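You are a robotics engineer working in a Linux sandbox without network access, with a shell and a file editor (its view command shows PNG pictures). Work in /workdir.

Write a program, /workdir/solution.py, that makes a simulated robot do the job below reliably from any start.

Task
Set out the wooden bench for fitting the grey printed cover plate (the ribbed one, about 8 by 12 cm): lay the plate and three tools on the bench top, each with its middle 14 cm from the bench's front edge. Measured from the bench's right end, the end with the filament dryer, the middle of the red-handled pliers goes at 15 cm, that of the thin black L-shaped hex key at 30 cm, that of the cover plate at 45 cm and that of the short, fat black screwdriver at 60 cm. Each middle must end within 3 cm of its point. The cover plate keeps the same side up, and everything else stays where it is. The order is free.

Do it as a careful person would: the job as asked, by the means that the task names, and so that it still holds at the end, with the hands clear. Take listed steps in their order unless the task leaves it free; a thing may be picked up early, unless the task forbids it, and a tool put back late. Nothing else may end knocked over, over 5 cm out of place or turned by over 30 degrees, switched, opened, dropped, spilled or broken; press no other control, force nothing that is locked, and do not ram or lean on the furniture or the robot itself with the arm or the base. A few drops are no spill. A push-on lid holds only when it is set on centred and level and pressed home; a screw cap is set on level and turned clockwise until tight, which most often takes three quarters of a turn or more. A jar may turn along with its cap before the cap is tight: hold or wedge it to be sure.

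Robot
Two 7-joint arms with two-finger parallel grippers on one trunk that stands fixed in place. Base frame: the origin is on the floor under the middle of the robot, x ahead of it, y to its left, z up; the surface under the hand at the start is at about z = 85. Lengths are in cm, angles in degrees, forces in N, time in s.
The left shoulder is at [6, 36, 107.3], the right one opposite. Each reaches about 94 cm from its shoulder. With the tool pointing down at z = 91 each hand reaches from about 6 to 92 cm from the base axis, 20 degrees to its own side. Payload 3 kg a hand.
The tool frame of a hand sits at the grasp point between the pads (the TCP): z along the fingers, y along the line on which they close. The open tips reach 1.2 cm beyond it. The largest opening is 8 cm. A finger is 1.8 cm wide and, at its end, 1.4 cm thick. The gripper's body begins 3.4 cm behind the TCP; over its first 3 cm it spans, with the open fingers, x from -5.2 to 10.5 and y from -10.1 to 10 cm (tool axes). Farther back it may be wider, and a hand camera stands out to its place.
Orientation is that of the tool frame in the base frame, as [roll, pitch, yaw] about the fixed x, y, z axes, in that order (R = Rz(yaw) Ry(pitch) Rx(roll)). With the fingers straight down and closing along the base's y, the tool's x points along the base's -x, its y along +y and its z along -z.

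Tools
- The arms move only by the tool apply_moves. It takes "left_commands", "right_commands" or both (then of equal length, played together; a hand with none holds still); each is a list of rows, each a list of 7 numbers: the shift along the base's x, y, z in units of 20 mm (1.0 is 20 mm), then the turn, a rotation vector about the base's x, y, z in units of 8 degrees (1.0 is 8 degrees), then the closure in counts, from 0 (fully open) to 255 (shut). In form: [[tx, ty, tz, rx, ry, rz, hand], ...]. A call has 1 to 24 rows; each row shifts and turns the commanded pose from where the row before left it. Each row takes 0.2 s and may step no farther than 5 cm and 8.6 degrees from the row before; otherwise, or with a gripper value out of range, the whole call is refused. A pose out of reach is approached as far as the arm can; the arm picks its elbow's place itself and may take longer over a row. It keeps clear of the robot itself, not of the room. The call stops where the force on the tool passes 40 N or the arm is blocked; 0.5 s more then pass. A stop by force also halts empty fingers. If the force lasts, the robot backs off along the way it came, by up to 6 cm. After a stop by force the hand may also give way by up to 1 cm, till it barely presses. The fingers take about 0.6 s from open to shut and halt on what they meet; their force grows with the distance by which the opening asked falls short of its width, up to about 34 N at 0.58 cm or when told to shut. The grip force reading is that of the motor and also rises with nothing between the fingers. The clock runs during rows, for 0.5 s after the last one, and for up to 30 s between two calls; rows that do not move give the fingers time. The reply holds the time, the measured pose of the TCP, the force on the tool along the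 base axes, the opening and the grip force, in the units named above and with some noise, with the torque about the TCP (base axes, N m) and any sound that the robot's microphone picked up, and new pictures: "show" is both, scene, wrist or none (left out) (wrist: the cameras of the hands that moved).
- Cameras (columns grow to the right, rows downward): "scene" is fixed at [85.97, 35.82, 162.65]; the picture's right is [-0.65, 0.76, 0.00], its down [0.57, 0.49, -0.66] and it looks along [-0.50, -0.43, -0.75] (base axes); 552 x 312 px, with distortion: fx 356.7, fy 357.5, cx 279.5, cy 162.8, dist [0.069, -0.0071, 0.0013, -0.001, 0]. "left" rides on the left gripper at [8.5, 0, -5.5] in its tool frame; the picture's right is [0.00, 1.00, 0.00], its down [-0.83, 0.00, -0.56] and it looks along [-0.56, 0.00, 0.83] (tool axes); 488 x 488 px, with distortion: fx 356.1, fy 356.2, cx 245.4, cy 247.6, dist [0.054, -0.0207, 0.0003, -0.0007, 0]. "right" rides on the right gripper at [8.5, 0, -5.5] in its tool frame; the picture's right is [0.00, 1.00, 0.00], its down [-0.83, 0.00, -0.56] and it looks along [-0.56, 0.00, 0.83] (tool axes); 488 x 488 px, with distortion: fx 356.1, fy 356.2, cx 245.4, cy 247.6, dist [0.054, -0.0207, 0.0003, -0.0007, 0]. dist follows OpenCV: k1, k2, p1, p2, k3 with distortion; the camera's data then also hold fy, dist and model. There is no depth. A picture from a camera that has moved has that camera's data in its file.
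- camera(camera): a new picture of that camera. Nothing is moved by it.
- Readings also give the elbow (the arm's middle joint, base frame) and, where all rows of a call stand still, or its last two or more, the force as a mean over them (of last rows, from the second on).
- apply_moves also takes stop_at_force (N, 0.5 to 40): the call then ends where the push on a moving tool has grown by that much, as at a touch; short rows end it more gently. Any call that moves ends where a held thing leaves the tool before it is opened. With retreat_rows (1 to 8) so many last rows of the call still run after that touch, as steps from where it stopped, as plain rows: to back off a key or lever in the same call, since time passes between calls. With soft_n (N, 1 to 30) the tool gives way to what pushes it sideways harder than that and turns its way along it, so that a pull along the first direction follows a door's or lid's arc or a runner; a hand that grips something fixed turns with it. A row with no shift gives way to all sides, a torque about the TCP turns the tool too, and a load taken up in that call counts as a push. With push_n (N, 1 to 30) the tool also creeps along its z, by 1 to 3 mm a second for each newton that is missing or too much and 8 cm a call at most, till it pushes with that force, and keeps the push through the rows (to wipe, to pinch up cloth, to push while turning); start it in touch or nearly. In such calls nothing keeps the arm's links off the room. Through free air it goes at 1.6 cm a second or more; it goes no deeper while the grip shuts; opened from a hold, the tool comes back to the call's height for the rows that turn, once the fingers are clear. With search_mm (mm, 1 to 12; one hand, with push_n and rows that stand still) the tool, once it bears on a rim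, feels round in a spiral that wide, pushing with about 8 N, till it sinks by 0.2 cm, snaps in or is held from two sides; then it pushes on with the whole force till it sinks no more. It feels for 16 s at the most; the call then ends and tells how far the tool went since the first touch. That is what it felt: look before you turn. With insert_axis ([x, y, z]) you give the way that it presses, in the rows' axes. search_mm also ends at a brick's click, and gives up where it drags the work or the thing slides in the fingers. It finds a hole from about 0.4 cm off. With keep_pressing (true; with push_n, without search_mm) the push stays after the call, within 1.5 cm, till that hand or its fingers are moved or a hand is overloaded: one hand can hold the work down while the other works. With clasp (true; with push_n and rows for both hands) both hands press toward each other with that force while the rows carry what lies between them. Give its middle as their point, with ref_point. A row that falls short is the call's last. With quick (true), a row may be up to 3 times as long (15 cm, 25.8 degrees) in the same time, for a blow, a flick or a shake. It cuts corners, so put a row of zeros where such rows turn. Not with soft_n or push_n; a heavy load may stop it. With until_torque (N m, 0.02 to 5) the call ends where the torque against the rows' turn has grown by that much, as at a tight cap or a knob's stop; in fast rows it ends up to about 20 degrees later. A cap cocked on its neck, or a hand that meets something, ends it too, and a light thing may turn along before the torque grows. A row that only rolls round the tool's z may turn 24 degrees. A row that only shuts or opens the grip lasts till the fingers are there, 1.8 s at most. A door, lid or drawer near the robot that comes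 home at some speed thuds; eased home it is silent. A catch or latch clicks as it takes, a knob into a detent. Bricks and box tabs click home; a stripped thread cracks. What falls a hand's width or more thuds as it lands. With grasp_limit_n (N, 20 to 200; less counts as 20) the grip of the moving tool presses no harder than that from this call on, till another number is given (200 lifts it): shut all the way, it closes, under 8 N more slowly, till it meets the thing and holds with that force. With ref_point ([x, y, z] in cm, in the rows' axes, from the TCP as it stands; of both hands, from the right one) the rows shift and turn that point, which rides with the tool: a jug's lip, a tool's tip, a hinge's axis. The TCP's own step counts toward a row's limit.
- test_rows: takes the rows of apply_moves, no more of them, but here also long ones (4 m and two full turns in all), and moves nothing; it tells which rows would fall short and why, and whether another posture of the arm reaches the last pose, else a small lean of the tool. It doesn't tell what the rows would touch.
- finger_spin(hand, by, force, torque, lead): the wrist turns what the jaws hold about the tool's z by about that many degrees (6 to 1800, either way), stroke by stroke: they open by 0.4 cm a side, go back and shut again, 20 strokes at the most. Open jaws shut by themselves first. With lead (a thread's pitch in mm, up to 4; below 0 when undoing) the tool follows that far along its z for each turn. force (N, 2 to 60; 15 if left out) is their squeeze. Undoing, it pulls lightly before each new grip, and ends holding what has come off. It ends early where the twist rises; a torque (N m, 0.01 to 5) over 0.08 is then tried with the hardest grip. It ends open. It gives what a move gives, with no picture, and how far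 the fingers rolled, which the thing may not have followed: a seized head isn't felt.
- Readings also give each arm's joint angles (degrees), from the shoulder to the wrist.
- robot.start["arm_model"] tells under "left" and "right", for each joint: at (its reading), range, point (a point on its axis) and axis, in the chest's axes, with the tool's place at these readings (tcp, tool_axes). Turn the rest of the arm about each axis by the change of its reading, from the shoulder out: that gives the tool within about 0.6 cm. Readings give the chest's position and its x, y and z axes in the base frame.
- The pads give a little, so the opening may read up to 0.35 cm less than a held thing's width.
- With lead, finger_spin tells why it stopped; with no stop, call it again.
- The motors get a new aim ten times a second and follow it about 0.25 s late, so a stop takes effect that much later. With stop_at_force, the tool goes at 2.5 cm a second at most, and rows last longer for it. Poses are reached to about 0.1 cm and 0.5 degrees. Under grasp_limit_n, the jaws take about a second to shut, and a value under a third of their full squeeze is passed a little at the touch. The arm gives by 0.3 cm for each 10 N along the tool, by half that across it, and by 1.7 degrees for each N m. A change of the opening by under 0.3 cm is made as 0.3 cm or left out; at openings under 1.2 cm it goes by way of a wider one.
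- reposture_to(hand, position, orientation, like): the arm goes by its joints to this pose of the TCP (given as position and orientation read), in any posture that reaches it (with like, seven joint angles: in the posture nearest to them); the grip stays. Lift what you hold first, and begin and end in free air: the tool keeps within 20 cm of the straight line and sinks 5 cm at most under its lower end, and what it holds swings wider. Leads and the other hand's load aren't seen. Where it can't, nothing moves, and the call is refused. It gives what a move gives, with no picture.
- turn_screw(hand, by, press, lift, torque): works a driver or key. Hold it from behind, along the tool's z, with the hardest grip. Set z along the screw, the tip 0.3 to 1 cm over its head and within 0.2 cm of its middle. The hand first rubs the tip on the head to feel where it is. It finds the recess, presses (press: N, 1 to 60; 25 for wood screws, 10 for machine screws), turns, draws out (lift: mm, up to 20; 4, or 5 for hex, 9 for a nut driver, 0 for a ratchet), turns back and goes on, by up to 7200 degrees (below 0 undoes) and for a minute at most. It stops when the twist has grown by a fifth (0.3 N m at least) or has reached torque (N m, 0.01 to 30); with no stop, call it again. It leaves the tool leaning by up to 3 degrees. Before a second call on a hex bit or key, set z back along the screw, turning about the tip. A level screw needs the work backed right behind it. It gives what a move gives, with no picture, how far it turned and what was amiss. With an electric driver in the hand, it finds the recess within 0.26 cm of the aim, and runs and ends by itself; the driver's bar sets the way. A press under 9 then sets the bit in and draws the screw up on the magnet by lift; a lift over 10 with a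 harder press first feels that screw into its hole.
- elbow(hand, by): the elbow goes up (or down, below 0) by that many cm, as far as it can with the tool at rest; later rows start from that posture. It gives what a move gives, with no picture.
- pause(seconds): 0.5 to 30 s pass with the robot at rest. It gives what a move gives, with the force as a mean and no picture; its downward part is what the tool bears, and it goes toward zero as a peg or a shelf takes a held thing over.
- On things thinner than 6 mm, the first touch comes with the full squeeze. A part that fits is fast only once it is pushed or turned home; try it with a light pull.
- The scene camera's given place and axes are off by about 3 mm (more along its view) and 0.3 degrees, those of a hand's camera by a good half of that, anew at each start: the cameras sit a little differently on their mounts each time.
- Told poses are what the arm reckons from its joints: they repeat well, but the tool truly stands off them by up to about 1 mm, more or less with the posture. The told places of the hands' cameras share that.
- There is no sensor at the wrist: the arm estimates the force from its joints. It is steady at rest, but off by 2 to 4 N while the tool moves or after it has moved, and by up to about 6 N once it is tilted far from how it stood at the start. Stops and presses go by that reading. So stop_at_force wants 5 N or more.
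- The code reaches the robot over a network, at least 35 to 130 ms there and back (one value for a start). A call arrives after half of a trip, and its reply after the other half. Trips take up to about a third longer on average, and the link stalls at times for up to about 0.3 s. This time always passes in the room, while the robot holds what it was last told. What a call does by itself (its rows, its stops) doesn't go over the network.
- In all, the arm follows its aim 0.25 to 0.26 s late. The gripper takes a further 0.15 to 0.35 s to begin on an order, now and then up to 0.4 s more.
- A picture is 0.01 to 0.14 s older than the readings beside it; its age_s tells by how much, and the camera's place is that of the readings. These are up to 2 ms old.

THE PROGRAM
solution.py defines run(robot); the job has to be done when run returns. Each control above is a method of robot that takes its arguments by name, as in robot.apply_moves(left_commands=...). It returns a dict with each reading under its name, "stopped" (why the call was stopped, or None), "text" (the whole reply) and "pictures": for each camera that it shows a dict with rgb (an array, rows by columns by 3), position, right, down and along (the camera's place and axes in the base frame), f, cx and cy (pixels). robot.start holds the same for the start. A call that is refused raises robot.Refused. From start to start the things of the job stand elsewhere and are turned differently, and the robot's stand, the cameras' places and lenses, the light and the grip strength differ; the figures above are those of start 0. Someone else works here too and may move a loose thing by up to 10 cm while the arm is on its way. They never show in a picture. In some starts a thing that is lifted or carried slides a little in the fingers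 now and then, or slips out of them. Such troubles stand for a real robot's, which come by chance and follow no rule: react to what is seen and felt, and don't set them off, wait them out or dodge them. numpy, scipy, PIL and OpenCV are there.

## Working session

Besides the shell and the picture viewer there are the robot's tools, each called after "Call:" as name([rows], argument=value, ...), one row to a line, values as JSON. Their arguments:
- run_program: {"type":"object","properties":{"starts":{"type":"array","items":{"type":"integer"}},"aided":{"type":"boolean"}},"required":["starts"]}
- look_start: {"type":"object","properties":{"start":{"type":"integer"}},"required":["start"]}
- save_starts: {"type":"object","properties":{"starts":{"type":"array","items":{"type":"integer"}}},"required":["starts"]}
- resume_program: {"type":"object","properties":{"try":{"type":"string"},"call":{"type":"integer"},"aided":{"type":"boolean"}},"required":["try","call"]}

Start 0 reads:
t: 0.0
left_position: [50.22, 25.88, 111.02]
left_orientation: [-180.0, 0.0, -180.0]
left_contact_force: [0.0, 0.0, 0.0]
left_ft_torque: [0.0, 0.0, 0.0]
left_finger_gap: 8.01
left_finger_force: 0.1
left_joint angles: [5.8, -18.0, 6.4, 132.1, 2.2, 65.9, 11.0]
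left_elbow: [3.88, 35.29, 139.9]
right_position: [45.61, -24.07, 114.93]
right_orientation: [-180.0, -0.1, 179.9]
right_contact_force: [0.0, 0.0, 0.0]
right_ft_torque: [0.0, 0.0, 0.0]
right_finger_gap: 8.01
right_finger_force: 0.1
right_joint angles: [8.5, -26.3, 7.0, 133.6, 3.3, 72.7, 13.9]
right_elbow: [-0.72, -35.99, 139.27]
chest position: [0.02, -0.0, 107.3]
chest axes: [[1.0, -0.0002, 0.0], [0.0002, 1.0, 0.0], [0.0, 0.0, 1.0]]
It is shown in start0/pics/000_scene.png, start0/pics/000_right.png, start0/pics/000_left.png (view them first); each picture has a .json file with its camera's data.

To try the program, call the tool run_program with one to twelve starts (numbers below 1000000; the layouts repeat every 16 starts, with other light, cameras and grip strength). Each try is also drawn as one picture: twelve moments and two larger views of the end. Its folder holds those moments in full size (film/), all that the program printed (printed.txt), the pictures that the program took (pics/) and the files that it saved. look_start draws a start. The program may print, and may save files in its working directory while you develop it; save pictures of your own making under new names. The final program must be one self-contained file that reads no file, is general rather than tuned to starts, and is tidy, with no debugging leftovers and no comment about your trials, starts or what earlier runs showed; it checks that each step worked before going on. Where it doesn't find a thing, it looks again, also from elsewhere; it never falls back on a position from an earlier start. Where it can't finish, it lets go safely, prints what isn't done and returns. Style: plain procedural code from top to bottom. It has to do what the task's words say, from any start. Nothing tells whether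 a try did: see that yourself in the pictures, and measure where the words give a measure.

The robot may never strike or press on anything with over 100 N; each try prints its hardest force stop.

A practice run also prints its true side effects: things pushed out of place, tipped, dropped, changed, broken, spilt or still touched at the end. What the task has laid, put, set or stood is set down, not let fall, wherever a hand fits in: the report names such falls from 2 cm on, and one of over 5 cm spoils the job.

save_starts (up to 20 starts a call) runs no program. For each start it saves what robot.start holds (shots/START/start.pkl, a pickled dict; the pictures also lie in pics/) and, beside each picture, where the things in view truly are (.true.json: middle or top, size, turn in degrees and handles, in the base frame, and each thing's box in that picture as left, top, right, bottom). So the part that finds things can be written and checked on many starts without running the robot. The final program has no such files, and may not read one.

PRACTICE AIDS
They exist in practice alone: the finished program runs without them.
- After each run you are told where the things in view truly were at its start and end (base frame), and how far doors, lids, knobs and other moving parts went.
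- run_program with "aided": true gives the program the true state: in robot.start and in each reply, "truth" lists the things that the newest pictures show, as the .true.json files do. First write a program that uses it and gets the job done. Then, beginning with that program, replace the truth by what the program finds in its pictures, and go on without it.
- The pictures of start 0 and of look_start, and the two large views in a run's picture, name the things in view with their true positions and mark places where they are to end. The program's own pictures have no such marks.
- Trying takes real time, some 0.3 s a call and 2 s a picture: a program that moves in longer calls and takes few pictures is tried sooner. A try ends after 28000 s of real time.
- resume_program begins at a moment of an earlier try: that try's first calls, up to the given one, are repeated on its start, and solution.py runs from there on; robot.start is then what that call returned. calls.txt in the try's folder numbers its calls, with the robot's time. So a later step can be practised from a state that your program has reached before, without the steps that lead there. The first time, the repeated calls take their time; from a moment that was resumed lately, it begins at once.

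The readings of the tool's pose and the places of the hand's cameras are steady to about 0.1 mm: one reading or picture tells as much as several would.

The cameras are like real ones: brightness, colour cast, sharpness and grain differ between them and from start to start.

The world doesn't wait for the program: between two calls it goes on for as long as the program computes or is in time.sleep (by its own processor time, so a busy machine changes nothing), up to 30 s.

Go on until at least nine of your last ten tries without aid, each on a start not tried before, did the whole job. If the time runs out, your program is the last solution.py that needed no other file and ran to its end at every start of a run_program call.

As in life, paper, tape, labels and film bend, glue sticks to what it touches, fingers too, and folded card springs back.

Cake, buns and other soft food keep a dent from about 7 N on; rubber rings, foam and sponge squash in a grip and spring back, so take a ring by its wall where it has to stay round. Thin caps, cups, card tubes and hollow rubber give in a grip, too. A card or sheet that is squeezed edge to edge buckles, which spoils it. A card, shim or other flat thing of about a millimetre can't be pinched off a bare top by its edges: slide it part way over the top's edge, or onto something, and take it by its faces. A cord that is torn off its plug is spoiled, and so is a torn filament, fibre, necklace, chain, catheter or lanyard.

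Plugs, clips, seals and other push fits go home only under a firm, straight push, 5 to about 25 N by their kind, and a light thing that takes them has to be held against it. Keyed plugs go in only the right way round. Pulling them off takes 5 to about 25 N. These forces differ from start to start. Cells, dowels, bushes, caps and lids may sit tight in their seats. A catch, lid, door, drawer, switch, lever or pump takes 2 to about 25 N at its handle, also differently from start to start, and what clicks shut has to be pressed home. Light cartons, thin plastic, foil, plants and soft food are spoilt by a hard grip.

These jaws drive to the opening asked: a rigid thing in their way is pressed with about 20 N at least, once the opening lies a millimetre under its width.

```bash
cd /workdir; ls -laR . | head -50; cat start0/pics/*.json; nproc; free -g; python3 -c "import cv2, scipy, numpy; print(cv2.__version__, scipy.__version__, numpy.__version__)"; pip list 2>/dev/null
```

```text
.:
total 16
drwxr-xr-x  4 agent agent 4096 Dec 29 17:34 .
drwxr-xr-x 22 root  root  4096 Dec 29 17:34 ..
drwxr-xr-x  2 agent agent 4096 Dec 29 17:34 pics
drwxr-xr-x  3 agent agent 4096 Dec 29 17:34 start0

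./pics:
total 8
drwxr-xr-x 2 agent agent 4096 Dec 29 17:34 .
drwxr-xr-x 4 agent agent 4096 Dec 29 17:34 ..

./start0:
total 12
drwxr-xr-x 3 agent agent 4096 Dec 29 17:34 .
drwxr-xr-x 4 agent agent 4096 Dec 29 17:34 ..
drwxr-xr-x 2 agent agent 4096 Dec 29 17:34 pics

./start0/pics:
total 944
drwxr-xr-x 2 agent agent   4096 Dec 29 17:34 .
drwxr-xr-x 3 agent agent   4096 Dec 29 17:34 ..
-rw-r--r-- 1 agent agent    273 Jan  1  1970 000_left.json
-rw-r--r-- 1 agent agent 330105 Jan  1  1970 000_left.png
-rw-r--r-- 1 agent agent    266 Jan  1  1970 000_right.json
-rw-r--r-- 1 agent agent 334474 Jan  1  1970 000_right.png
-rw-r--r-- 1 agent agent    273 Jan  1  1970 000_scene.json
-rw-r--r-- 1 agent agent 276243 Jan  1  1970 000_scene.png
{"position": [41.76, 25.82, 116.51], "right": [0.0005, 1.0, -0.0002], "down": [0.8274, -0.0004, 0.5616], "along": [0.5616, -0.0005, -0.8274], "f": 356.1, "cx": 245.4, "cy": 247.6, "fy": 356.2, "dist": [0.054, -0.0207, 0.0003, -0.0007, 0], "model": "radial", "age_s": 0.036}{"position": [37.23, -24.09, 120.42], "right": [0.0009, 1.0, 0.0], "down": [0.8285, -0.0007, 0.56], "along": [0.56, -0.0005, -0.8285], "f": 356.1, "cx": 245.4, "cy": 247.6, "fy": 356.2, "dist": [0.054, -0.0207, 0.0003, -0.0007, 0], "model": "radial", "age_s": 0.034}{"position": [85.97, 35.82, 162.65], "right": [-0.6501, 0.7599, 0.0], "down": [0.5679, 0.4859, -0.6644], "along": [-0.5049, -0.4319, -0.7474], "f": 356.7, "cx": 279.5, "cy": 162.8, "fy": 357.5, "dist": [0.069, -0.0071, 0.0013, -0.001, 0], "model": "radial", "age_s": 0.079}2
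               total        used        free      shared  buff/cache   available
Mem:               3           0           3           0           0           3
Swap:              0           0           0
4.12.0 1.16.1 2.3.5
```

View /workdir/start0/pics/000_scene.png

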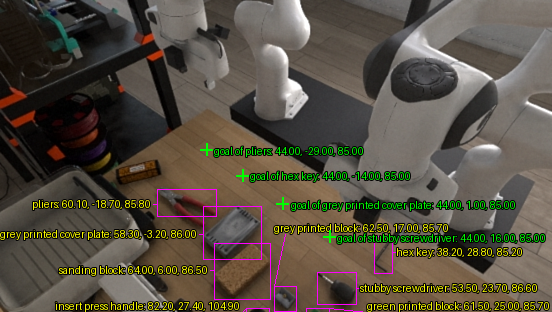

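View /workdir/start0/pics/000_right.png

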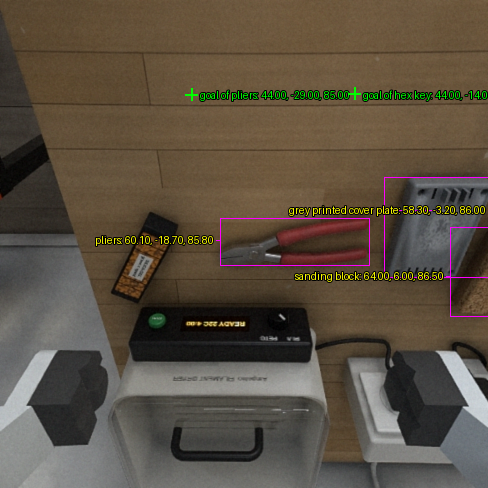

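View /workdir/start0/pics/000_left.png

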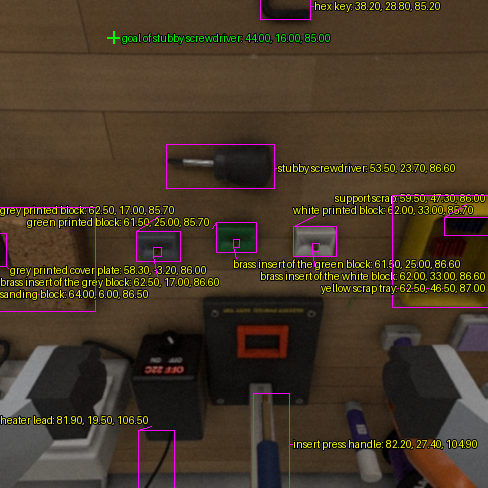

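Call:
save_starts(starts=[0,1,2,3,4,5,6,7,8,9,10,11,12,13,14,15])

```text
shots/0: start.pkl, pics/000_scene.true.json, pics/000_right.true.json, pics/000_left.true.json
shots/1: start.pkl, pics/000_scene.true.json, pics/000_right.true.json, pics/000_left.true.json
shots/2: start.pkl, pics/000_scene.true.json, pics/000_right.true.json, pics/000_left.true.json
shots/3: start.pkl, pics/000_scene.true.json, pics/000_right.true.json, pics/000_left.true.json
shots/4: start.pkl, pics/000_scene.true.json, pics/000_right.true.json, pics/000_left.true.json
shots/5: start.pkl, pics/000_scene.true.json, pics/000_right.true.json, pics/000_left.true.json
shots/6: start.pkl, pics/000_scene.true.json, pics/000_right.true.json, pics/000_left.true.json
shots/7: start.pkl, pics/000_scene.true.json, pics/000_right.true.json, pics/000_left.true.json
shots/8: start.pkl, pics/000_scene.true.json, pics/000_right.true.json, pics/000_left.true.json
shots/9: start.pkl, pics/000_scene.true.json, pics/000_right.true.json, pics/000_left.true.json
shots/10: start.pkl, pics/000_scene.true.json, pics/000_right.true.json, pics/000_left.true.json
shots/11: start.pkl, pics/000_scene.true.json, pics/000_right.true.json, pics/000_left.true.json
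shots/12: start.pkl, pics/000_scene.true.json, pics/000_right.true.json, pics/000_left.true.json
shots/13: start.pkl, pics/000_scene.true.json, pics/000_right.true.json, pics/000_left.true.json
shots/14: start.pkl, pics/000_scene.true.json, pics/000_right.true.json, pics/000_left.true.json
shots/15: start.pkl, pics/000_scene.true.json, pics/000_right.true.json, pics/000_left.true.json
```

```bash
cd /workdir; ls -R shots/0; cat shots/0/pics/000_scene.true.json; echo; cat shots/0/pics/000_left.true.json; echo; cat shots/0/pics/000_right.true.json; python3 -c "
import pickle
d=pickle.load(open('shots/0/start.pkl','rb'))
for k,v in d.items():
    if k=='pictures':
        for c,p in v.items(): print(c,{a:(b if a!='rgb' else b.shape) for a,b in p.items()})
    else: print(k,':',v)
"
```

```text
shots/0:
pics
start.pkl

shots/0/pics:
000_left.json
000_left.png
000_left.true.json
000_right.json
000_right.png
000_right.true.json
000_scene.json
000_scene.png
000_scene.true.json
{"time_s": 0.0, "things": [{"name": "pliers", "centre": [60.1, -18.7, 85.8], "size": [17.3, 4.0, 1.6], "yaw": -82.0, "tilt": 1, "foot_top_z": [84.8, 86.7], "handles": [[60.2, -14.6, 85.7]], "box": [157, 189, 216, 216]}, {"name": "finishing bench top", "top": [58.0, 46.0, 85.0], "size": [176.0, 52.0], "yaw": -90.0}, {"name": "grey printed cover plate", "centre": [58.3, -3.2, 86.0], "size": [12.0, 8.0, 2.0], "yaw": 0.0, "tilt": 0, "foot_top_z": [85.0, 87.0], "box": [203, 206, 261, 259]}, {"name": "stubby screwdriver", "centre": [53.5, 23.7, 86.6], "size": [9.5, 3.6, 3.3], "yaw": -90.0, "tilt": 0, "foot_top_z": [85.0, 88.3], "handles": [[53.5, 26.3, 86.6]], "box": [317, 272, 356, 304]}, {"name": "hex key", "centre": [38.2, 28.8, 85.2], "size": [9.5, 3.6, 0.5], "yaw": 0.0, "tilt": 0, "foot_top_z": [85.0, 85.5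], "handles": [[37.3, 27.3, 85.2]], "box": [374, 236, 392, 273]}, {"name": "brass insert of the green block", "centre": [61.5, 25.0, 86.6], "moves": "slides", "axis": [0.0, 0.0, -1.0], "now": 0.0, "shut_open": [0.0, 0.6]}, {"name": "green printed block", "centre": [61.5, 25.0, 85.7], "size": [4.0, 3.0, 1.4], "yaw": -90.0, "tilt": 0, "foot_top_z": [85.0, 86.4], "box": [306, 308, 329, 326]}, {"name": "brass insert of the white block", "centre": [62.0, 33.0, 86.6], "moves": "slides", "axis": [0.0, 0.0, -1.0], "now": 0.0, "shut_open": [0.0, 0.6]}, {"name": "brass insert of the grey block", "centre": [62.5, 17.0, 86.6], "moves": "slides", "axis": [0.0, 0.0, -1.0], "now": 0.0, "shut_open": [0.0, 0.6]}, {"name": "white printed block", "centre": [62.0, 33.0, 85.7], "size": [4.0, 3.0, 1.4], "yaw": -90.0, "tilt": 0, "foot_top_z": [85.0, 86.4]}, {"name": "grey printed block", "centre": [62.5, 17.0, 85.7], "size": [4.0, 3.0, 1.4], "yaw": -90.0, "tilt": 0, "foot_top_z": [85.0, 86.4], "box": [274, 286, 296, 311]}, {"name": "insert press handle", "centre": [82.2, 27.4, 104.9], "handles": [[74.0, 21.0, 107.6]], "moves": "slides", "axis": [0.0, 0.0, -1.0], "now": -0.0, "shut_open": [0.0, 6.0], "box": [246, 308, 269, 326]}, {"name": "heater lead", "centre": [81.9, 19.5, 106.5], "corners": [[86.0, 16.8, 92.0], [76.3, 28.0, 111.9], [76.0, 28.0, 110.0], [84.3, 14.4, 103.0]], "top_z": 114.7}, {"name": "support scrap", "centre": [59.5, 47.3, 86.0], "size": [2.8, 1.8, 1.3], "yaw": -97.0, "tilt": 0, "foot_top_z": [85.4, 86.7]}, {"name": "yellow scrap tray", "centre": [62.5, 46.5, 87.0], "size": [11.0, 8.5, 4.0], "yaw": 0.0, "tilt": 0, "foot_top_z": [85.0, 89.0]}, {"name": "sanding block", "centre": [64.0, 6.0, 86.5], "size": [11.0, 6.2, 3.0], "yaw": -5.0, "tilt": 0, "foot_top_z": [85.0, 88.0], "box":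 [214, 243, 270, 299]}]}
{"time_s": 0.0, "things": [{"name": "pliers", "centre": [60.1, -18.7, 85.8], "size": [17.3, 4.0, 1.6], "yaw": -82.0, "tilt": 1, "foot_top_z": [84.8, 86.7], "handles": [[60.2, -14.6, 85.7]]}, {"name": "finishing bench top", "top": [58.0, 46.0, 85.0], "size": [176.0, 52.0], "yaw": -90.0}, {"name": "grey printed cover plate", "centre": [58.3, -3.2, 86.0], "size": [12.0, 8.0, 2.0], "yaw": 0.0, "tilt": 0, "foot_top_z": [85.0, 87.0], "box": [-4, 233, 6, 266]}, {"name": "stubby screwdriver", "centre": [53.5, 23.7, 86.6], "size": [9.5, 3.6, 3.3], "yaw": -90.0, "tilt": 0, "foot_top_z": [85.0, 88.3], "handles": [[53.5, 26.3, 86.6]], "box": [166, 144, 274, 188]}, {"name": "hex key", "centre": [38.2, 28.8, 85.2], "size": [9.5, 3.6, 0.5], "yaw": 0.0, "tilt": 0, "foot_top_z": [85.0, 85.5], "handles": [[37.3, 27.3, 85.2]], "box": [260, -2, 310, 19]}, {"name": "brass insert of the green block", "centre": [61.5, 25.0, 86.6], "moves": "slides", "axis": [0.0, 0.0, -1.0], "now": 0.0, "shut_open": [0.0, 0.6], "box": [233, 239, 239, 247]}, {"name": "green printed block", "centre": [61.5, 25.0, 85.7], "size": [4.0, 3.0, 1.4], "yaw": -90.0, "tilt": 0, "foot_top_z": [85.0, 86.4], "box": [216, 222, 256, 252]}, {"name": "brass insert of the white block", "centre": [62.0, 33.0, 86.6], "moves": "slides", "axis": [0.0, 0.0, -1.0], "now": 0.0, "shut_open": [0.0, 0.6], "box": [312, 243, 319, 251]}, {"name": "brass insert of the grey block", "centre": [62.5, 17.0, 86.6], "moves": "slides", "axis": [0.0, 0.0, -1.0], "now": 0.0, "shut_open": [0.0, 0.6], "box": [153, 247, 161, 256]}, {"name": "white printed block", "centre": [62.0, 33.0, 85.7], "size": [4.0, 3.0, 1.4], "yaw": -90.0, "tilt": 0, "foot_top_z": [85.0, 86.4], "box": [293, 226, 336, 256]}, {"name": "grey printed block",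 "centre": [62.5, 17.0, 85.7], "size": [4.0, 3.0, 1.4], "yaw": -90.0, "tilt": 0, "foot_top_z": [85.0, 86.4], "box": [136, 231, 180, 261]}, {"name": "insert press handle", "centre": [82.2, 27.4, 104.9], "handles": [[74.0, 21.0, 107.6]], "moves": "slides", "axis": [0.0, 0.0, -1.0], "now": -0.0, "shut_open": [0.0, 6.0], "box": [253, 393, 289, 497]}, {"name": "heater lead", "centre": [81.9, 19.5, 106.5], "corners": [[86.0, 16.8, 92.0], [76.3, 28.0, 111.9], [76.0, 28.0, 110.0], [84.3, 14.4, 103.0]], "top_z": 114.7, "box": [138, 430, 174, 498]}, {"name": "support scrap", "centre": [59.5, 47.3, 86.0], "size": [2.8, 1.8, 1.3], "yaw": -97.0, "tilt": 0, "foot_top_z": [85.4, 86.7], "box": [444, 217, 488, 235]}, {"name": "yellow scrap tray", "centre": [62.5, 46.5, 87.0], "size": [11.0, 8.5, 4.0], "yaw": 0.0, "tilt": 0, "foot_top_z": [85.0, 89.0], "box": [392, 195, 495, 307]}, {"name": "sanding block", "centre": [64.0, 6.0, 86.5], "size": [11.0, 6.2, 3.0], "yaw": -5.0, "tilt": 0, "foot_top_z": [85.0, 88.0], "box": [-3, 207, 95, 311]}]}
{"time_s": 0.0, "things": [{"name": "pliers", "centre": [60.1, -18.7, 85.8], "size": [17.3, 4.0, 1.6], "yaw": -82.0, "tilt": 1, "foot_top_z": [84.8, 86.7], "handles": [[60.2, -14.6, 85.7]], "box": [220, 218, 369, 265]}, {"name": "finishing bench top", "top": [58.0, 46.0, 85.0], "size": [176.0, 52.0], "yaw": -90.0}, {"name": "grey printed cover plate", "centre": [58.3, -3.2, 86.0], "size": [12.0, 8.0, 2.0], "yaw": 0.0, "tilt": 0, "foot_top_z": [85.0, 87.0], "box": [384, 177, 494, 277]}, {"name": "stubby screwdriver", "centre": [53.5, 23.7, 86.6], "size": [9.5, 3.6, 3.3], "yaw": -90.0, "tilt": 0, "foot_top_z": [85.0, 88.3], "handles": [[53.5, 26.3, 86.6]]}, {"name": "hex key", "centre": [38.2, 28.8, 85.2], "size": [9.5, 3.6, 0.5], "yaw": 0.0, "tilt": 0,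 "foot_top_z": [85.0, 85.5], "handles": [[37.3, 27.3, 85.2]]}, {"name": "brass insert of the green block", "centre": [61.5, 25.0, 86.6], "moves": "slides", "axis": [0.0, 0.0, -1.0], "now": 0.0, "shut_open": [0.0, 0.6]}, {"name": "green printed block", "centre": [61.5, 25.0, 85.7], "size": [4.0, 3.0, 1.4], "yaw": -90.0, "tilt": 0, "foot_top_z": [85.0, 86.4]}, {"name": "brass insert of the white block", "centre": [62.0, 33.0, 86.6], "moves": "slides", "axis": [0.0, 0.0, -1.0], "now": 0.0, "shut_open": [0.0, 0.6]}, {"name": "brass insert of the grey block", "centre": [62.5, 17.0, 86.6], "moves": "slides", "axis": [0.0, 0.0, -1.0], "now": 0.0, "shut_open": [0.0, 0.6]}, {"name": "white printed block", "centre": [62.0, 33.0, 85.7], "size": [4.0, 3.0, 1.4], "yaw": -90.0, "tilt": 0, "foot_top_z": [85.0, 86.4]}, {"name": "grey printed block", "centre": [62.5, 17.0, 85.7], "size": [4.0, 3.0, 1.4], "yaw": -90.0, "tilt": 0, "foot_top_z": [85.0, 86.4]}, {"name": "insert press handle", "centre": [82.2, 27.4, 104.9], "handles": [[74.0, 21.0, 107.6]], "moves": "slides", "axis": [0.0, 0.0, -1.0], "now": -0.0, "shut_open": [0.0, 6.0]}, {"name": "heater lead", "centre": [81.9, 19.5, 106.5], "corners": [[86.0, 16.8, 92.0], [76.3, 28.0, 111.9], [76.0, 28.0, 110.0], [84.3, 14.4, 103.0]], "top_z": 114.7}, {"name": "support scrap", "centre": [59.5, 47.3, 86.0], "size": [2.8, 1.8, 1.3], "yaw": -97.0, "tilt": 0, "foot_top_z": [85.4, 86.7]}, {"name": "yellow scrap tray", "centre": [62.5, 46.5, 87.0], "size": [11.0, 8.5, 4.0], "yaw": 0.0, "tilt": 0, "foot_top_z": [85.0, 89.0]}, {"name": "sanding block", "centre": [64.0, 6.0, 86.5], "size": [11.0, 6.2, 3.0], "yaw": -5.0, "tilt": 0, "foot_top_z": [85.0, 88.0], "box": [450, 227, 495, 316]}]}stopped : None
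text : t: 0.0
left_position: [50.22, 25.88, 111.02]
left_orientation: [-180.0, 0.0, -180.0]
left_contact_force: [0.0, 0.0, 0.0]
left_ft_torque: [0.0, 0.0, 0.0]
left_finger_gap: 8.01
left_finger_force: 0.1
left_joint angles: [5.8, -18.0, 6.4, 132.1, 2.2, 65.9, 11.0]
left_elbow: [3.88, 35.29, 139.9]
right_position: [45.61, -24.07, 114.93]
right_orientation: [-180.0, -0.1, 179.9]
right_contact_force: [0.0, 0.0, 0.0]
right_ft_torque: [0.0, 0.0, 0.0]
right_finger_gap: 8.01
right_finger_force: 0.1
right_joint angles: [8.5, -26.3, 7.0, 133.6, 3.3, 72.7, 13.9]
right_elbow: [-0.72, -35.99, 139.27]
chest position: [0.02, -0.0, 107.3]
chest axes: [[1.0, -0.0002, 0.0], [0.0002, 1.0, 0.0], [0.0, 0.0, 1.0]]
t : 0.0
left_position : [50.22, 25.88, 111.02]
left_orientation : [-180.0, 0.0, -180.0]
left_contact_force : [0.0, 0.0, 0.0]
left_ft_torque : [0.0, 0.0, 0.0]
left_finger_gap : 8.01
left_finger_force : 0.1
left_joint angles : [5.8, -18.0, 6.4, 132.1, 2.2, 65.9, 11.0]
left_elbow : [3.88, 35.29, 139.9]
right_position : [45.61, -24.07, 114.93]
right_orientation : [-180.0, -0.1, 179.9]
right_contact_force : [0.0, 0.0, 0.0]
right_ft_torque : [0.0, 0.0, 0.0]
right_finger_gap : 8.01
right_finger_force : 0.1
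right_joint angles : [8.5, -26.3, 7.0, 133.6, 3.3, 72.7, 13.9]
right_elbow : [-0.72, -35.99, 139.27]
chest position : [0.02, -0.0, 107.3]
chest axes : [[1.0, -0.0002, 0.0], [0.0002, 1.0, 0.0], [0.0, 0.0, 1.0]]
scene {'position': array([ 85.97,  35.82, 162.65]), 'right': array([-0.6501,  0.7599,  0.    ]), 'down': array([ 0.5679,  0.4859, -0.6644]), 'along': array([-0.5049, -0.4319, -0.7474]), 'f': 356.7, 'cx': 279.5, 'cy': 162.8, 'fy': 357.5, 'dist': array([ 0.069 , -0.0071,  0.0013, -0.001 ,  0.    ]), 'model': 'radial', 'age_s': 0.079, 'rgb': (312, 552, 3)}
right {'position': array([ 37.23, -24.09, 120.42]), 'right': array([9.e-04, 1.e+00, 0.e+00]), 'down': array([ 8.285e-01, -7.000e-04,  5.600e-01]), 'along': array([ 5.600e-01, -5.000e-04, -8.285e-01]), 'f': 356.1, 'cx': 245.4, 'cy': 247.6, 'fy': 356.2, 'dist': array([ 0.054 , -0.0207,  0.0003, -0.0007,  0.    ]), 'model': 'radial', 'age_s': 0.034, 'rgb': (488, 488, 3)}
left {'position': array([ 41.76,  25.82, 116.51]), 'right': array([ 5.e-04,  1.e+00, -2.e-04]), 'down': array([ 8.274e-01, -4.000e-04,  5.616e-01]), 'along': array([ 5.616e-01, -5.000e-04, -8.274e-01]), 'f': 356.1, 'cx': 245.4, 'cy': 247.6, 'fy': 356.2, 'dist': array([ 0.054 , -0.0207,  0.0003, -0.0007,  0.    ]), 'model': 'radial', 'age_s': 0.036, 'rgb': (488, 488, 3)}
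arm_model : {'left': {'at': [5.85, -18.02, 6.43, 132.06, 2.18, 65.87, 11.04], 'range': [[-164.0, 164.0], [-99.0, 99.0], [-164.0, 164.0], [6.0, 174.0], [-164.0, 164.0], [-33.0, 179.0], [-209.0, 119.0]], 'point': [[6.0, 36.0, 0.0], [6.0, 36.0, 0.0], [-3.72, 37.0, 30.05], [3.94, 35.28, 32.59], [41.58, 27.6, 24.41], [41.58, 27.6, 24.41], [50.21, 25.9, 13.71]], 'axis': [[0.0, 0.0, -1.0], [0.1018, 0.9948, 0.0], [0.3078, -0.0315, -0.9509], [0.2072, 0.9777, 0.0347], [-0.8956, 0.1753, 0.4088], [0.1921, 0.9814, -0.0001], [0.0, 0.0001, 1.0]], 'slides': [False, False, False, False, False, False, False], 'tcp': [50.21, 25.9, 3.71], 'tool_axes': [[-1.0, 0.0005, 0.0], [0.0005, 1.0, -0.0001], [0.0, -0.0001, -1.0]]}, 'right': {'at': [8.52, -26.29, 7.04, 133.55, 3.3, 72.72, 13.91], 'range': [[-164.0, 164.0], [-99.0, 99.0], [-164.0, 164.0], [6.0, 174.0], [-164.0, 164.0], [-33.0, 179.0], [-209.0, 119.0]], 'point': [[6.0, -36.0, 0.0], [6.0, -36.0, 0.0], [-7.84, -38.07, 28.33], [-0.73, -35.99, 31.96], [37.12, -26.16, 28.33], [37.12, -26.16, 28.33], [45.64, -24.05, 17.61]], 'axis': [[0.0, 0.0, 1.0], [-0.1481, 0.989, 0.0], [-0.438, -0.0656, 0.8966], [-0.2558, 0.9652, -0.0543], [0.9264, 0.2286, -0.2992], [-0.2394, 0.9709, 0.0006], [-0.0023, 0.0001, -1.0]], 'slides': [False, False, False, False, False, False, False], 'tcp': [45.62, -24.05, 7.61], 'tool_axes': [[-1.0, 0.001, 0.0023], [0.001, 1.0, 0.0001], [-0.0023, 0.0001, -1.0]]}}
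```

```bash
cd /workdir; cat > tab.py <<'E'
import json,pickle,sys,glob
for s in sorted(int(p.split('/')[1]) for p in glob.glob('shots/*')):
    T={}
    for c in ('scene','left','right'):
        for t in json.load(open(f'shots/{s}/pics/000_{c}.true.json'))['things']: T[t['name']]=t
    d=pickle.load(open(f'shots/{s}/start.pkl','rb'))
    print('==',s,'L',d['left_position'],d['left_orientation'],'R',d['right_position'],d['right_orientation'],'cam',d['pictures']['scene']['position'],d['chest position'])
    for n,t in T.items():
        if 'brass' in n or 'lead' in n: continue
        print('    ',n,t.get('centre',t.get('top')),t.get('size'),t.get('yaw'),t.get('tilt'),t.get('handles'))
E
python3 tab.py
```

```text
== 0 L [50.22, 25.88, 111.02] [-180.0, 0.0, -180.0] R [45.61, -24.07, 114.93] [-180.0, -0.1, 179.9] cam [ 85.97  35.82 162.65] [0.02, -0.0, 107.3]
     pliers [60.1, -18.7, 85.8] [17.3, 4.0, 1.6] -82.0 1 [[60.2, -14.6, 85.7]]
     finishing bench top [58.0, 46.0, 85.0] [176.0, 52.0] -90.0 None None
     grey printed cover plate [58.3, -3.2, 86.0] [12.0, 8.0, 2.0] 0.0 0 None
     stubby screwdriver [53.5, 23.7, 86.6] [9.5, 3.6, 3.3] -90.0 0 [[53.5, 26.3, 86.6]]
     hex key [38.2, 28.8, 85.2] [9.5, 3.6, 0.5] 0.0 0 [[37.3, 27.3, 85.2]]
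     green printed block [61.5, 25.0, 85.7] [4.0, 3.0, 1.4] -90.0 0 None
     white printed block [62.0, 33.0, 85.7] [4.0, 3.0, 1.4] -90.0 0 None
     grey printed block [62.5, 17.0, 85.7] [4.0, 3.0, 1.4] -90.0 0 None
     insert press handle [82.2, 27.4, 104.9] None None None [[74.0, 21.0, 107.6]]
     support scrap [59.5, 47.3, 86.0] [2.8, 1.8, 1.3] -97.0 0 None
     yellow scrap tray [62.5, 46.5, 87.0] [11.0, 8.5, 4.0] 0.0 0 None
     sanding block [64.0, 6.0, 86.5] [11.0, 6.2, 3.0] -5.0 0 None
== 1 L [52.71, 18.29, 116.73] [-180.0, 0.0, 179.9] R [57.82, -33.01, 111.02] [180.0, 0.0, 179.9] cam [ 93.27 -52.18 165.13] [-0.01, -0.0, 107.3]
     pliers [74.4, -25.0, 85.8] [17.3, 4.0, 1.6] -82.0 1 [[74.5, -20.9, 85.7]]
     finishing bench top [73.0, 41.0, 85.0] [176.0, 52.0] -90.0 None None
     grey printed cover plate [80.9, -9.2, 86.0] [12.0, 8.0, 2.0] 0.0 0 None
     stubby screwdriver [66.0, 19.1, 86.6] [9.5, 3.6, 3.3] -90.0 0 [[66.0, 21.7, 86.6]]
     hex key [62.2, 33.7, 85.2] [9.5, 3.6, 0.5] 0.0 0 [[61.3, 32.2, 85.2]]
     orange desiccant cartridge [77.0, -41.0, 86.5] [11.0, 3.4, 3.0] -30.0 0 None
     dryer start key [84.6, -40.0, 88.8] None None None [[84.3, -40.0, 88.8]]
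     dryer dial [84.4, -25.0, 88.7] None None None [[84.2, -25.0, 88.7]]
     green printed block [76.5, 20.0, 85.7] [4.0, 3.0, 1.4] -90.0 0 None
     grey printed block [77.5, 12.0, 85.7] [4.0, 3.0, 1.4] -90.0 0 None
     white printed block [77.0, 28.0, 85.7] [4.0, 3.0, 1.4] -90.0 0 None
     sanding block [79.0, 1.0, 86.5] [11.0, 6.2, 3.0] -5.0 0 None
     support scrap [74.5, 42.3, 86.0] [2.8, 1.8, 1.3] -97.0 0 None
== 2 L [46.29, 22.57, 110.42] [180.0, 0.0, 180.0] R [60.0, -26.06, 116.18] [180.0, 0.0, -180.0] cam [101.07  51.17 152.35] [-0.0, -0.02, 107.32]
     pliers [76.8, -20.2, 85.8] [17.3, 4.0, 1.6] -82.0 1 [[76.9, -16.1, 85.7]]
     finishing bench top [73.0, 46.0, 85.0] [176.0, 52.0] -90.0 None None
     grey printed cover plate [71.3, -3.8, 86.0] [12.0, 8.0, 2.0] 0.0 0 None
     stubby screwdriver [69.1, 10.9, 86.6] [9.5, 3.6, 3.3] -90.0 0 [[69.1, 13.5, 86.6]]
     hex key [53.1, 28.0, 85.2] [9.5, 3.6, 0.5] 0.0 0 [[52.2, 26.5, 85.2]]
     orange desiccant cartridge [77.0, -36.0, 86.5] [11.0, 3.4, 3.0] -30.0 0 None
     dryer dial [84.4, -20.0, 88.7] None None None [[84.2, -20.0, 88.7]]
     dryer start key [84.6, -35.0, 88.8] None None None [[84.3, -35.0, 88.8]]
     green printed block [76.5, 25.0, 85.7] [4.0, 3.0, 1.4] -90.0 0 None
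     grey printed block [77.5, 17.0, 85.7] [4.0, 3.0, 1.4] -90.0 0 None
     white printed block [77.0, 33.0, 85.7] [4.0, 3.0, 1.4] -90.0 0 None
     sanding block [79.0, 6.0, 86.5] [11.0, 6.2, 3.0] -5.0 0 None
     dryer lid [100.6, -27.1, 98.2] None None None [[91.5, -27.1, 101.4]]
== 3 L [52.08, 25.0, 111.71] [-180.0, 0.0, 180.0] R [51.13, -26.7, 113.12] [-179.9, 0.0, -179.9] cam [106.34 -34.67 171.48] [-0.01, 0.0, 107.3]
     pliers [83.9, -25.6, 85.8] [17.3, 4.0, 1.6] -82.0 1 [[84.1, -21.5, 85.7]]
     finishing bench top [78.0, 41.0, 85.0] [176.0, 52.0] -90.0 None None
     grey printed cover plate [85.8, -9.1, 86.0] [12.0, 8.0, 2.0] 0.0 0 None
     stubby screwdriver [75.1, 17.9, 86.6] [9.5, 3.6, 3.3] -90.0 0 [[75.1, 20.5, 86.6]]
     hex key [72.2, 32.9, 85.2] [9.5, 3.6, 0.5] 0.0 0 [[71.2, 31.4, 85.2]]
     green printed block [81.5, 20.0, 85.7] [4.0, 3.0, 1.4] -90.0 0 None
     white printed block [82.0, 28.0, 85.7] [4.0, 3.0, 1.4] -90.0 0 None
     support scrap [85.5, 40.7, 86.0] [2.8, 1.8, 1.3] -79.0 0 None
     grey printed block [82.5, 12.0, 85.7] [4.0, 3.0, 1.4] -90.0 0 None
     yellow scrap tray [82.5, 41.5, 87.0] [11.0, 8.5, 4.0] 0.0 0 None
     orange desiccant cartridge [82.0, -41.0, 86.5] [11.0, 3.4, 3.0] -30.0 0 None
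== 4 L [49.8, 26.61, 105.94] [180.0, -0.1, 180.0] R [49.36, -15.45, 108.44] [180.0, -0.1, 180.0] cam [ 92.11  32.51 167.56] [0.01, 0.01, 107.29]
     pliers [61.5, -21.7, 85.8] [17.3, 4.0, 1.6] -82.0 1 [[61.6, -17.6, 85.7]]
     finishing bench top [58.0, 46.0, 85.0] [176.0, 52.0] -90.0 None None
     grey printed cover plate [61.7, -6.1, 86.0] [12.0, 8.0, 2.0] 0.0 0 None
     stubby screwdriver [55.4, 20.7, 86.6] [9.5, 3.6, 3.3] -90.0 0 [[55.4, 23.3, 86.6]]
     hex key [50.8, 35.8, 85.2] [9.5, 3.6, 0.5] 0.0 0 [[49.9, 34.3, 85.2]]
     green printed block [61.5, 25.0, 85.7] [4.0, 3.0, 1.4] -90.0 0 None
     white printed block [62.0, 33.0, 85.7] [4.0, 3.0, 1.4] -90.0 0 None
     grey printed block [62.5, 17.0, 85.7] [4.0, 3.0, 1.4] -90.0 0 None
     dryer dial [69.4, -20.0, 88.7] None None None [[69.2, -20.0, 88.7]]
     support scrap [62.5, 46.5, 86.0] [2.8, 1.8, 1.3] -88.0 0 None
     yellow scrap tray [62.5, 46.5, 87.0] [11.0, 8.5, 4.0] 0.0 0 None
     green filament offcut [70.0, 39.0, 85.1] [4.7, 0.8, 0.3] -30.0 0 None
== 5 L [53.49, 25.14, 111.07] [-180.0, 0.0, 179.8] R [50.88, -26.59, 106.8] [180.0, 0.1, -179.9] cam [ 93.64 -50.48 161.09] [-0.02, 0.0, 107.31]
     pliers [79.5, -21.3, 85.8] [17.3, 4.0, 1.6] -82.0 1 [[79.6, -17.2, 85.7]]
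     finishing bench top [73.0, 46.0, 85.0] [176.0, 52.0] -90.0 None None
     grey printed cover plate [71.7, -3.2, 86.0] [12.0, 8.0, 2.0] 0.0 0 None
     stubby screwdriver [70.0, 22.3, 86.6] [9.5, 3.6, 3.3] -90.0 0 [[70.0, 24.9, 86.6]]
     hex key [55.0, 29.2, 85.2] [9.5, 3.6, 0.5] 0.0 0 [[54.1, 27.7, 85.2]]
     green printed block [76.5, 25.0, 85.7] [4.0, 3.0, 1.4] -90.0 0 None
     orange desiccant cartridge [77.0, -36.0, 86.5] [11.0, 3.4, 3.0] -30.0 0 None
     white printed block [77.0, 33.0, 85.7] [4.0, 3.0, 1.4] -90.0 0 None
     grey printed block [77.5, 17.0, 85.7] [4.0, 3.0, 1.4] -90.0 0 None
     dryer dial [84.4, -20.0, 88.7] None None None [[84.2, -20.0, 88.7]]
     dryer start key [84.6, -35.0, 88.8] None None None [[84.3, -35.0, 88.8]]
     support scrap [74.5, 47.3, 86.0] [2.8, 1.8, 1.3] -97.0 0 None
     sanding block [79.0, 6.0, 86.5] [11.0, 6.2, 3.0] -5.0 0 None
== 6 L [45.8, 25.29, 105.91] [-179.9, 0.1, 179.9] R [60.7, -21.62, 116.71] [180.0, 0.0, -180.0] cam [ 84.45  63.53 161.69] [-0.0, 0.0, 107.3]
     pliers [75.9, -19.0, 85.8] [17.3, 4.0, 1.6] -82.0 1 [[76.0, -14.9, 85.7]]
     grey printed cover plate [81.2, -4.0, 86.0] [12.0, 8.0, 2.0] 0.0 0 None
     stubby screwdriver [67.2, 24.5, 86.6] [9.5, 3.6, 3.3] -90.0 0 [[67.2, 27.1, 86.6]]
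     hex key [54.4, 35.1, 85.2] [9.5, 3.6, 0.5] 0.0 0 [[53.5, 33.6, 85.2]]
     dryer dial [84.4, -20.0, 88.7] None None None [[84.2, -20.0, 88.7]]
     green printed block [76.5, 25.0, 85.7] [4.0, 3.0, 1.4] -90.0 0 None
     orange desiccant cartridge [77.0, -36.0, 86.5] [11.0, 3.4, 3.0] -30.0 0 None
     white printed block [77.0, 33.0, 85.7] [4.0, 3.0, 1.4] -90.0 0 None
     grey printed block [77.5, 17.0, 85.7] [4.0, 3.0, 1.4] -90.0 0 None
     dryer start key [84.6, -35.0, 88.8] None None None [[84.3, -35.0, 88.8]]
     yellow scrap tray [77.5, 46.5, 87.0] [11.0, 8.5, 4.0] 0.0 0 None
     sanding block [79.0, 6.0, 86.5] [11.0, 6.2, 3.0] -5.0 0 None
     dryer lid [100.6, -27.1, 98.2] None None None [[91.5, -27.1, 101.4]]
== 7 L [61.86, 10.38, 112.35] [180.0, 0.0, 180.0] R [49.71, -33.53, 109.64] [180.0, 0.0, -180.0] cam [ 95.11  50.11 155.42] [0.0, -0.01, 107.31]
     pliers [79.3, -31.3, 85.8] [17.3, 4.0, 1.6] -82.0 1 [[79.5, -27.2, 85.7]]
     finishing bench top [73.0, 36.0, 85.0] [176.0, 52.0] -90.0 None None
     grey printed cover plate [71.7, -15.4, 86.0] [12.0, 8.0, 2.0] 0.0 0 None
     stubby screwdriver [67.8, 13.6, 86.6] [9.5, 3.6, 3.3] -90.0 0 [[67.8, 16.2, 86.6]]
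     hex key [58.0, 22.8, 85.2] [9.5, 3.6, 0.5] 0.0 0 [[57.0, 21.3, 85.2]]
     green printed block [76.5, 15.0, 85.7] [4.0, 3.0, 1.4] -90.0 0 None
     grey printed block [77.5, 7.0, 85.7] [4.0, 3.0, 1.4] -90.0 0 None
     white printed block [77.0, 23.0, 85.7] [4.0, 3.0, 1.4] -90.0 0 None
     sanding block [79.0, -4.0, 86.5] [11.0, 6.2, 3.0] -5.0 0 None
     insert press handle [97.2, 17.5, 104.9] None None None [[89.0, 11.0, 107.6]]
     orange desiccant cartridge [77.0, -46.0, 86.5] [11.0, 3.4, 3.0] -30.0 0 None
     insert press switch [90.2, 6.8, 87.3] None None None [[90.1, 6.8, 87.3]]
== 8 L [52.47, 20.89, 112.77] [179.8, 0.2, 179.7] R [60.25, -25.43, 107.28] [180.0, 0.0, -180.0] cam [ 92.09  41.48 167.91] [0.0, -0.01, 107.27]
     pliers [76.9, -21.7, 85.8] [17.3, 4.0, 1.6] -82.0 1 [[77.0, -17.6, 85.7]]
     finishing bench top [78.0, 46.0, 85.0] [176.0, 52.0] -90.0 None None
     grey printed cover plate [85.6, -3.9, 86.0] [12.0, 8.0, 2.0] 0.0 0 None
     stubby screwdriver [74.4, 6.6, 86.6] [9.5, 3.6, 3.3] -90.0 0 [[74.4, 9.2, 86.6]]
     hex key [70.4, 26.1, 85.2] [9.5, 3.6, 0.5] 0.0 0 [[69.5, 24.6, 85.2]]
     orange desiccant cartridge [82.0, -36.0, 86.5] [11.0, 3.4, 3.0] -30.0 0 None
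     dryer dial [89.4, -20.0, 88.7] None None None [[89.2, -20.0, 88.7]]
     dryer start key [89.6, -35.0, 88.8] None None None [[89.3, -35.0, 88.8]]
     green printed block [81.5, 25.0, 85.7] [4.0, 3.0, 1.4] -90.0 0 None
     grey printed block [82.5, 17.0, 85.7] [4.0, 3.0, 1.4] -90.0 0 None
     white printed block [82.0, 33.0, 85.7] [4.0, 3.0, 1.4] -90.0 0 None
     sanding block [84.0, 6.0, 86.5] [11.0, 6.2, 3.0] -5.0 0 None
== 9 L [54.92, 12.56, 110.59] [180.0, 0.0, -180.0] R [59.21, -35.14, 110.16] [-180.0, -0.1, -179.9] cam [103.21  45.53 146.96] [0.0, -0.01, 107.31]
     pliers [75.9, -23.6, 85.8] [17.3, 4.0, 1.6] -82.0 1 [[76.0, -19.5, 85.7]]
     grey printed cover plate [81.0, -8.8, 86.0] [12.0, 8.0, 2.0] 0.0 0 None
     stubby screwdriver [68.6, 0.7, 86.6] [9.5, 3.6, 3.3] -90.0 0 [[68.6, 3.3, 86.6]]
     hex key [54.6, 18.7, 85.2] [9.5, 3.6, 0.5] 0.0 0 [[53.7, 17.2, 85.2]]
     orange desiccant cartridge [77.0, -41.0, 86.5] [11.0, 3.4, 3.0] -30.0 0 None
     dryer start key [84.6, -40.0, 88.8] None None None [[84.3, -40.0, 88.8]]
     grey printed block [77.5, 12.0, 85.7] [4.0, 3.0, 1.4] -90.0 0 None
     green printed block [76.5, 20.0, 85.7] [4.0, 3.0, 1.4] -90.0 0 None
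     dryer dial [84.4, -25.0, 88.7] None None None [[84.2, -25.0, 88.7]]
     sanding block [79.0, 1.0, 86.5] [11.0, 6.2, 3.0] -5.0 0 None
     white printed block [77.0, 28.0, 85.7] [4.0, 3.0, 1.4] -90.0 0 None
     insert press switch [90.2, 11.8, 87.3] None None None [[90.1, 11.8, 87.3]]
== 10 L [56.34, 24.71, 115.4] [-180.0, 0.0, 180.0] R [55.67, -22.7, 116.23] [-180.0, 0.0, 180.0] cam [105.26  29.03 170.88] [-0.0, 0.0, 107.29]
     pliers [78.1, -15.0, 85.8] [17.3, 4.0, 1.6] -82.0 1 [[78.2, -10.9, 85.7]]
     finishing bench top [73.0, 51.0, 85.0] [176.0, 52.0] -90.0 None None
     grey printed cover plate [81.9, -0.9, 86.0] [12.0, 8.0, 2.0] 0.0 0 None
     stubby screwdriver [68.9, 25.2, 86.6] [9.5, 3.6, 3.3] -90.0 0 [[68.9, 27.8, 86.6]]
     hex key [53.5, 32.6, 85.2] [9.5, 3.6, 0.5] 0.0 0 [[52.6, 31.1, 85.2]]
     green printed block [76.5, 30.0, 85.7] [4.0, 3.0, 1.4] -90.0 0 None
     grey printed block [77.5, 22.0, 85.7] [4.0, 3.0, 1.4] -90.0 0 None
     orange desiccant cartridge [77.0, -31.0, 86.5] [11.0, 3.4, 3.0] -30.0 0 None
     white printed block [77.0, 38.0, 85.7] [4.0, 3.0, 1.4] -90.0 0 None
     sanding block [79.0, 11.0, 86.5] [11.0, 6.2, 3.0] -5.0 0 None
     dryer start key [84.6, -30.0, 88.8] None None None [[84.3, -30.0, 88.8]]
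     dryer dial [84.4, -15.0, 88.7] None None None [[84.2, -15.0, 88.7]]
== 11 L [50.49, 25.73, 114.84] [179.8, -0.2, 179.9] R [53.49, -28.97, 116.43] [180.0, 0.0, 180.0] cam [100.05 -56.05 152.86] [0.01, 0.01, 107.29]
     pliers [81.6, -21.6, 85.8] [17.3, 4.0, 1.6] -82.0 1 [[81.8, -17.5, 85.7]]
     finishing bench top [78.0, 46.0, 85.0] [176.0, 52.0] -90.0 None None
     grey printed cover plate [77.4, -5.1, 86.0] [12.0, 8.0, 2.0] 0.0 0 None
     stubby screwdriver [74.9, 13.6, 86.6] [9.5, 3.6, 3.3] -90.0 0 [[74.9, 16.2, 86.6]]
     hex key [64.6, 25.5, 85.2] [9.5, 3.6, 0.5] 0.0 0 [[63.6, 24.0, 85.2]]
     orange desiccant cartridge [82.0, -36.0, 86.5] [11.0, 3.4, 3.0] -30.0 0 None
     green printed block [81.5, 25.0, 85.7] [4.0, 3.0, 1.4] -90.0 0 None
     white printed block [82.0, 33.0, 85.7] [4.0, 3.0, 1.4] -90.0 0 None
     grey printed block [82.5, 17.0, 85.7] [4.0, 3.0, 1.4] -90.0 0 None
== 12 L [49.55, 21.37, 106.88] [180.0, 0.0, 180.0] R [54.51, -29.98, 111.07] [-179.9, 0.1, -179.9] cam [ 90.41  48.23 168.55] [-0.01, 0.0, 107.3]
     pliers [78.6, -24.1, 85.8] [17.3, 4.0, 1.6] -82.0 1 [[78.8, -20.0, 85.7]]
     grey printed cover plate [85.8, -8.2, 86.0] [12.0, 8.0, 2.0] 0.0 0 None
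     stubby screwdriver [75.9, 17.7, 86.6] [9.5, 3.6, 3.3] -90.0 0 [[75.9, 20.3, 86.6]]
     hex key [58.9, 29.5, 85.2] [9.5, 3.6, 0.5] 0.0 0 [[57.9, 28.0, 85.2]]
     green printed block [81.5, 20.0, 85.7] [4.0, 3.0, 1.4] -90.0 0 None
     orange desiccant cartridge [82.0, -41.0, 86.5] [11.0, 3.4, 3.0] -30.0 0 None
     white printed block [82.0, 28.0, 85.7] [4.0, 3.0, 1.4] -90.0 0 None
     grey printed block [82.5, 12.0, 85.7] [4.0, 3.0, 1.4] -90.0 0 None
     dryer dial [89.4, -25.0, 88.7] None None None [[89.3, -25.0, 88.7]]
     dryer start key [89.6, -40.0, 88.8] None None None [[89.3, -40.0, 88.8]]
     yellow scrap tray [82.5, 41.5, 87.0] [11.0, 8.5, 4.0] 0.0 0 None
     sanding block [84.0, 1.0, 86.5] [11.0, 6.2, 3.0] -5.0 0 None
== 13 L [56.64, 15.73, 115.31] [180.0, 0.1, 179.8] R [59.33, -29.78, 109.15] [-180.0, 0.0, 180.0] cam [ 98.67 -67.83 146.83] [0.0, 0.0, 107.29]
     pliers [76.8, -30.2, 85.8] [17.3, 4.0, 1.6] -82.0 1 [[76.9, -26.1, 85.7]]
     finishing bench top [73.0, 36.0, 85.0] [176.0, 52.0] -90.0 None None
     grey printed cover plate [72.9, -15.7, 86.0] [12.0, 8.0, 2.0] 0.0 0 None
     stubby screwdriver [66.0, 10.7, 86.6] [9.5, 3.6, 3.3] -90.0 0 [[66.0, 13.3, 86.6]]
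     hex key [63.3, 26.5, 85.2] [9.5, 3.6, 0.5] 0.0 0 [[62.4, 25.0, 85.2]]
     dryer dial [84.4, -30.0, 88.7] None None None [[84.2, -30.0, 88.7]]
     orange desiccant cartridge [77.0, -46.0, 86.5] [11.0, 3.4, 3.0] -30.0 0 None
     green printed block [76.5, 15.0, 85.7] [4.0, 3.0, 1.4] -90.0 0 None
     dryer start key [84.6, -45.0, 88.8] None None None [[84.3, -45.0, 88.8]]
     white printed block [77.0, 23.0, 85.7] [4.0, 3.0, 1.4] -90.0 0 None
     grey printed block [77.5, 7.0, 85.7] [4.0, 3.0, 1.4] -90.0 0 None
     sanding block [79.0, -4.0, 86.5] [11.0, 6.2, 3.0] -5.0 0 None
     support scrap [74.5, 37.3, 86.0] [2.8, 1.8, 1.3] -97.0 0 None
== 14 L [63.92, 21.4, 109.87] [-180.0, 0.0, 180.0] R [55.74, -24.8, 109.57] [180.0, 0.0, -180.0] cam [101.34  41.88 171.06] [0.0, 0.01, 107.3]
     pliers [78.6, -24.2, 85.8] [17.3, 4.0, 1.6] -82.0 1 [[78.7, -20.1, 85.7]]
     finishing bench top [78.0, 41.0, 85.0] [176.0, 52.0] -90.0 None None
     grey printed cover plate [86.9, -9.4, 86.0] [12.0, 8.0, 2.0] 0.0 0 None
     stubby screwdriver [70.1, 14.7, 86.6] [9.5, 3.6, 3.3] -90.0 0 [[70.1, 17.3, 86.6]]
     hex key [63.8, 33.2, 85.2] [9.5, 3.6, 0.5] 0.0 0 [[62.9, 31.7, 85.2]]
     green printed block [81.5, 20.0, 85.7] [4.0, 3.0, 1.4] -90.0 0 None
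     white printed block [82.0, 28.0, 85.7] [4.0, 3.0, 1.4] -90.0 0 None
     grey printed block [82.5, 12.0, 85.7] [4.0, 3.0, 1.4] -90.0 0 None
     support scrap [85.5, 40.7, 86.0] [2.8, 1.8, 1.3] -79.0 0 None
     yellow scrap tray [82.5, 41.5, 87.0] [11.0, 8.5, 4.0] 0.0 0 None
     sanding block [84.0, 1.0, 86.5] [11.0, 6.2, 3.0] -5.0 0 None
== 15 L [56.45, 12.12, 107.34] [-180.0, 0.0, 179.9] R [57.41, -31.23, 112.28] [-180.0, 0.0, -179.9] cam [113.51 -77.81 178.14] [0.01, 0.01, 107.3]
     pliers [72.6, -25.5, 85.8] [17.3, 4.0, 1.6] -82.0 1 [[72.8, -21.4, 85.7]]
     finishing bench top [73.0, 41.0, 85.0] [176.0, 52.0] -90.0 None None
     grey printed cover plate [80.4, -9.9, 86.0] [12.0, 8.0, 2.0] 0.0 0 None
     stubby screwdriver [65.8, 8.0, 86.6] [9.5, 3.6, 3.3] -90.0 0 [[65.8, 10.6, 86.6]]
     hex key [52.5, 25.9, 85.2] [9.5, 3.6, 0.5] 0.0 0 [[51.5, 24.4, 85.2]]
     grey printed block [77.5, 12.0, 85.7] [4.0, 3.0, 1.4] -90.0 0 None
     green printed block [76.5, 20.0, 85.7] [4.0, 3.0, 1.4] -90.0 0 None
     sanding block [79.0, 1.0, 86.5] [11.0, 6.2, 3.0] -5.0 0 None
     orange desiccant cartridge [77.0, -41.0, 86.5] [11.0, 3.4, 3.0] -30.0 0 None
     white printed block [77.0, 28.0, 85.7] [4.0, 3.0, 1.4] -90.0 0 None
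     dryer dial [84.4, -25.0, 88.7] None None None [[84.3, -25.0, 88.7]]
     dryer start key [84.6, -40.0, 88.8] None None None [[84.3, -40.0, 88.8]]
     insert press switch [90.2, 11.8, 87.3] None None None [[90.1, 11.8, 87.3]]
```

```bash
cd /workdir; mkdir -p viz; cat > mont.py <<'E'
import pickle,sys,numpy as np,cv2
def row(s):
    d=pickle.load(open(f'shots/{s}/start.pkl','rb'))['pictures']
    ims=[d['scene']['rgb'],d['right']['rgb'],d['left']['rgb']]
    sc=cv2.resize(ims[0],None,fx=488/ims[0].shape[0],fy=488/ims[0].shape[0],interpolation=cv2.INTER_CUBIC)
    r=np.hstack([sc[:488]]+ims[1:]).copy()
    cv2.putText(r,str(s),(5,25),0,1,(255,255,0),2)
    return r
ss=[int(a) for a in sys.argv[2:]]
cv2.imwrite(sys.argv[1],np.vstack([row(s) for s in ss])[...,::-1])
E
python3 mont.py viz/m0.png 0 1 2 3; python3 mont.py viz/m1.png 4 5 6 7;python3 mont.py viz/m2.png 8 9 10 11;python3 mont.py viz/m3.png 12 13 14 15
```

```text
(no output)
```

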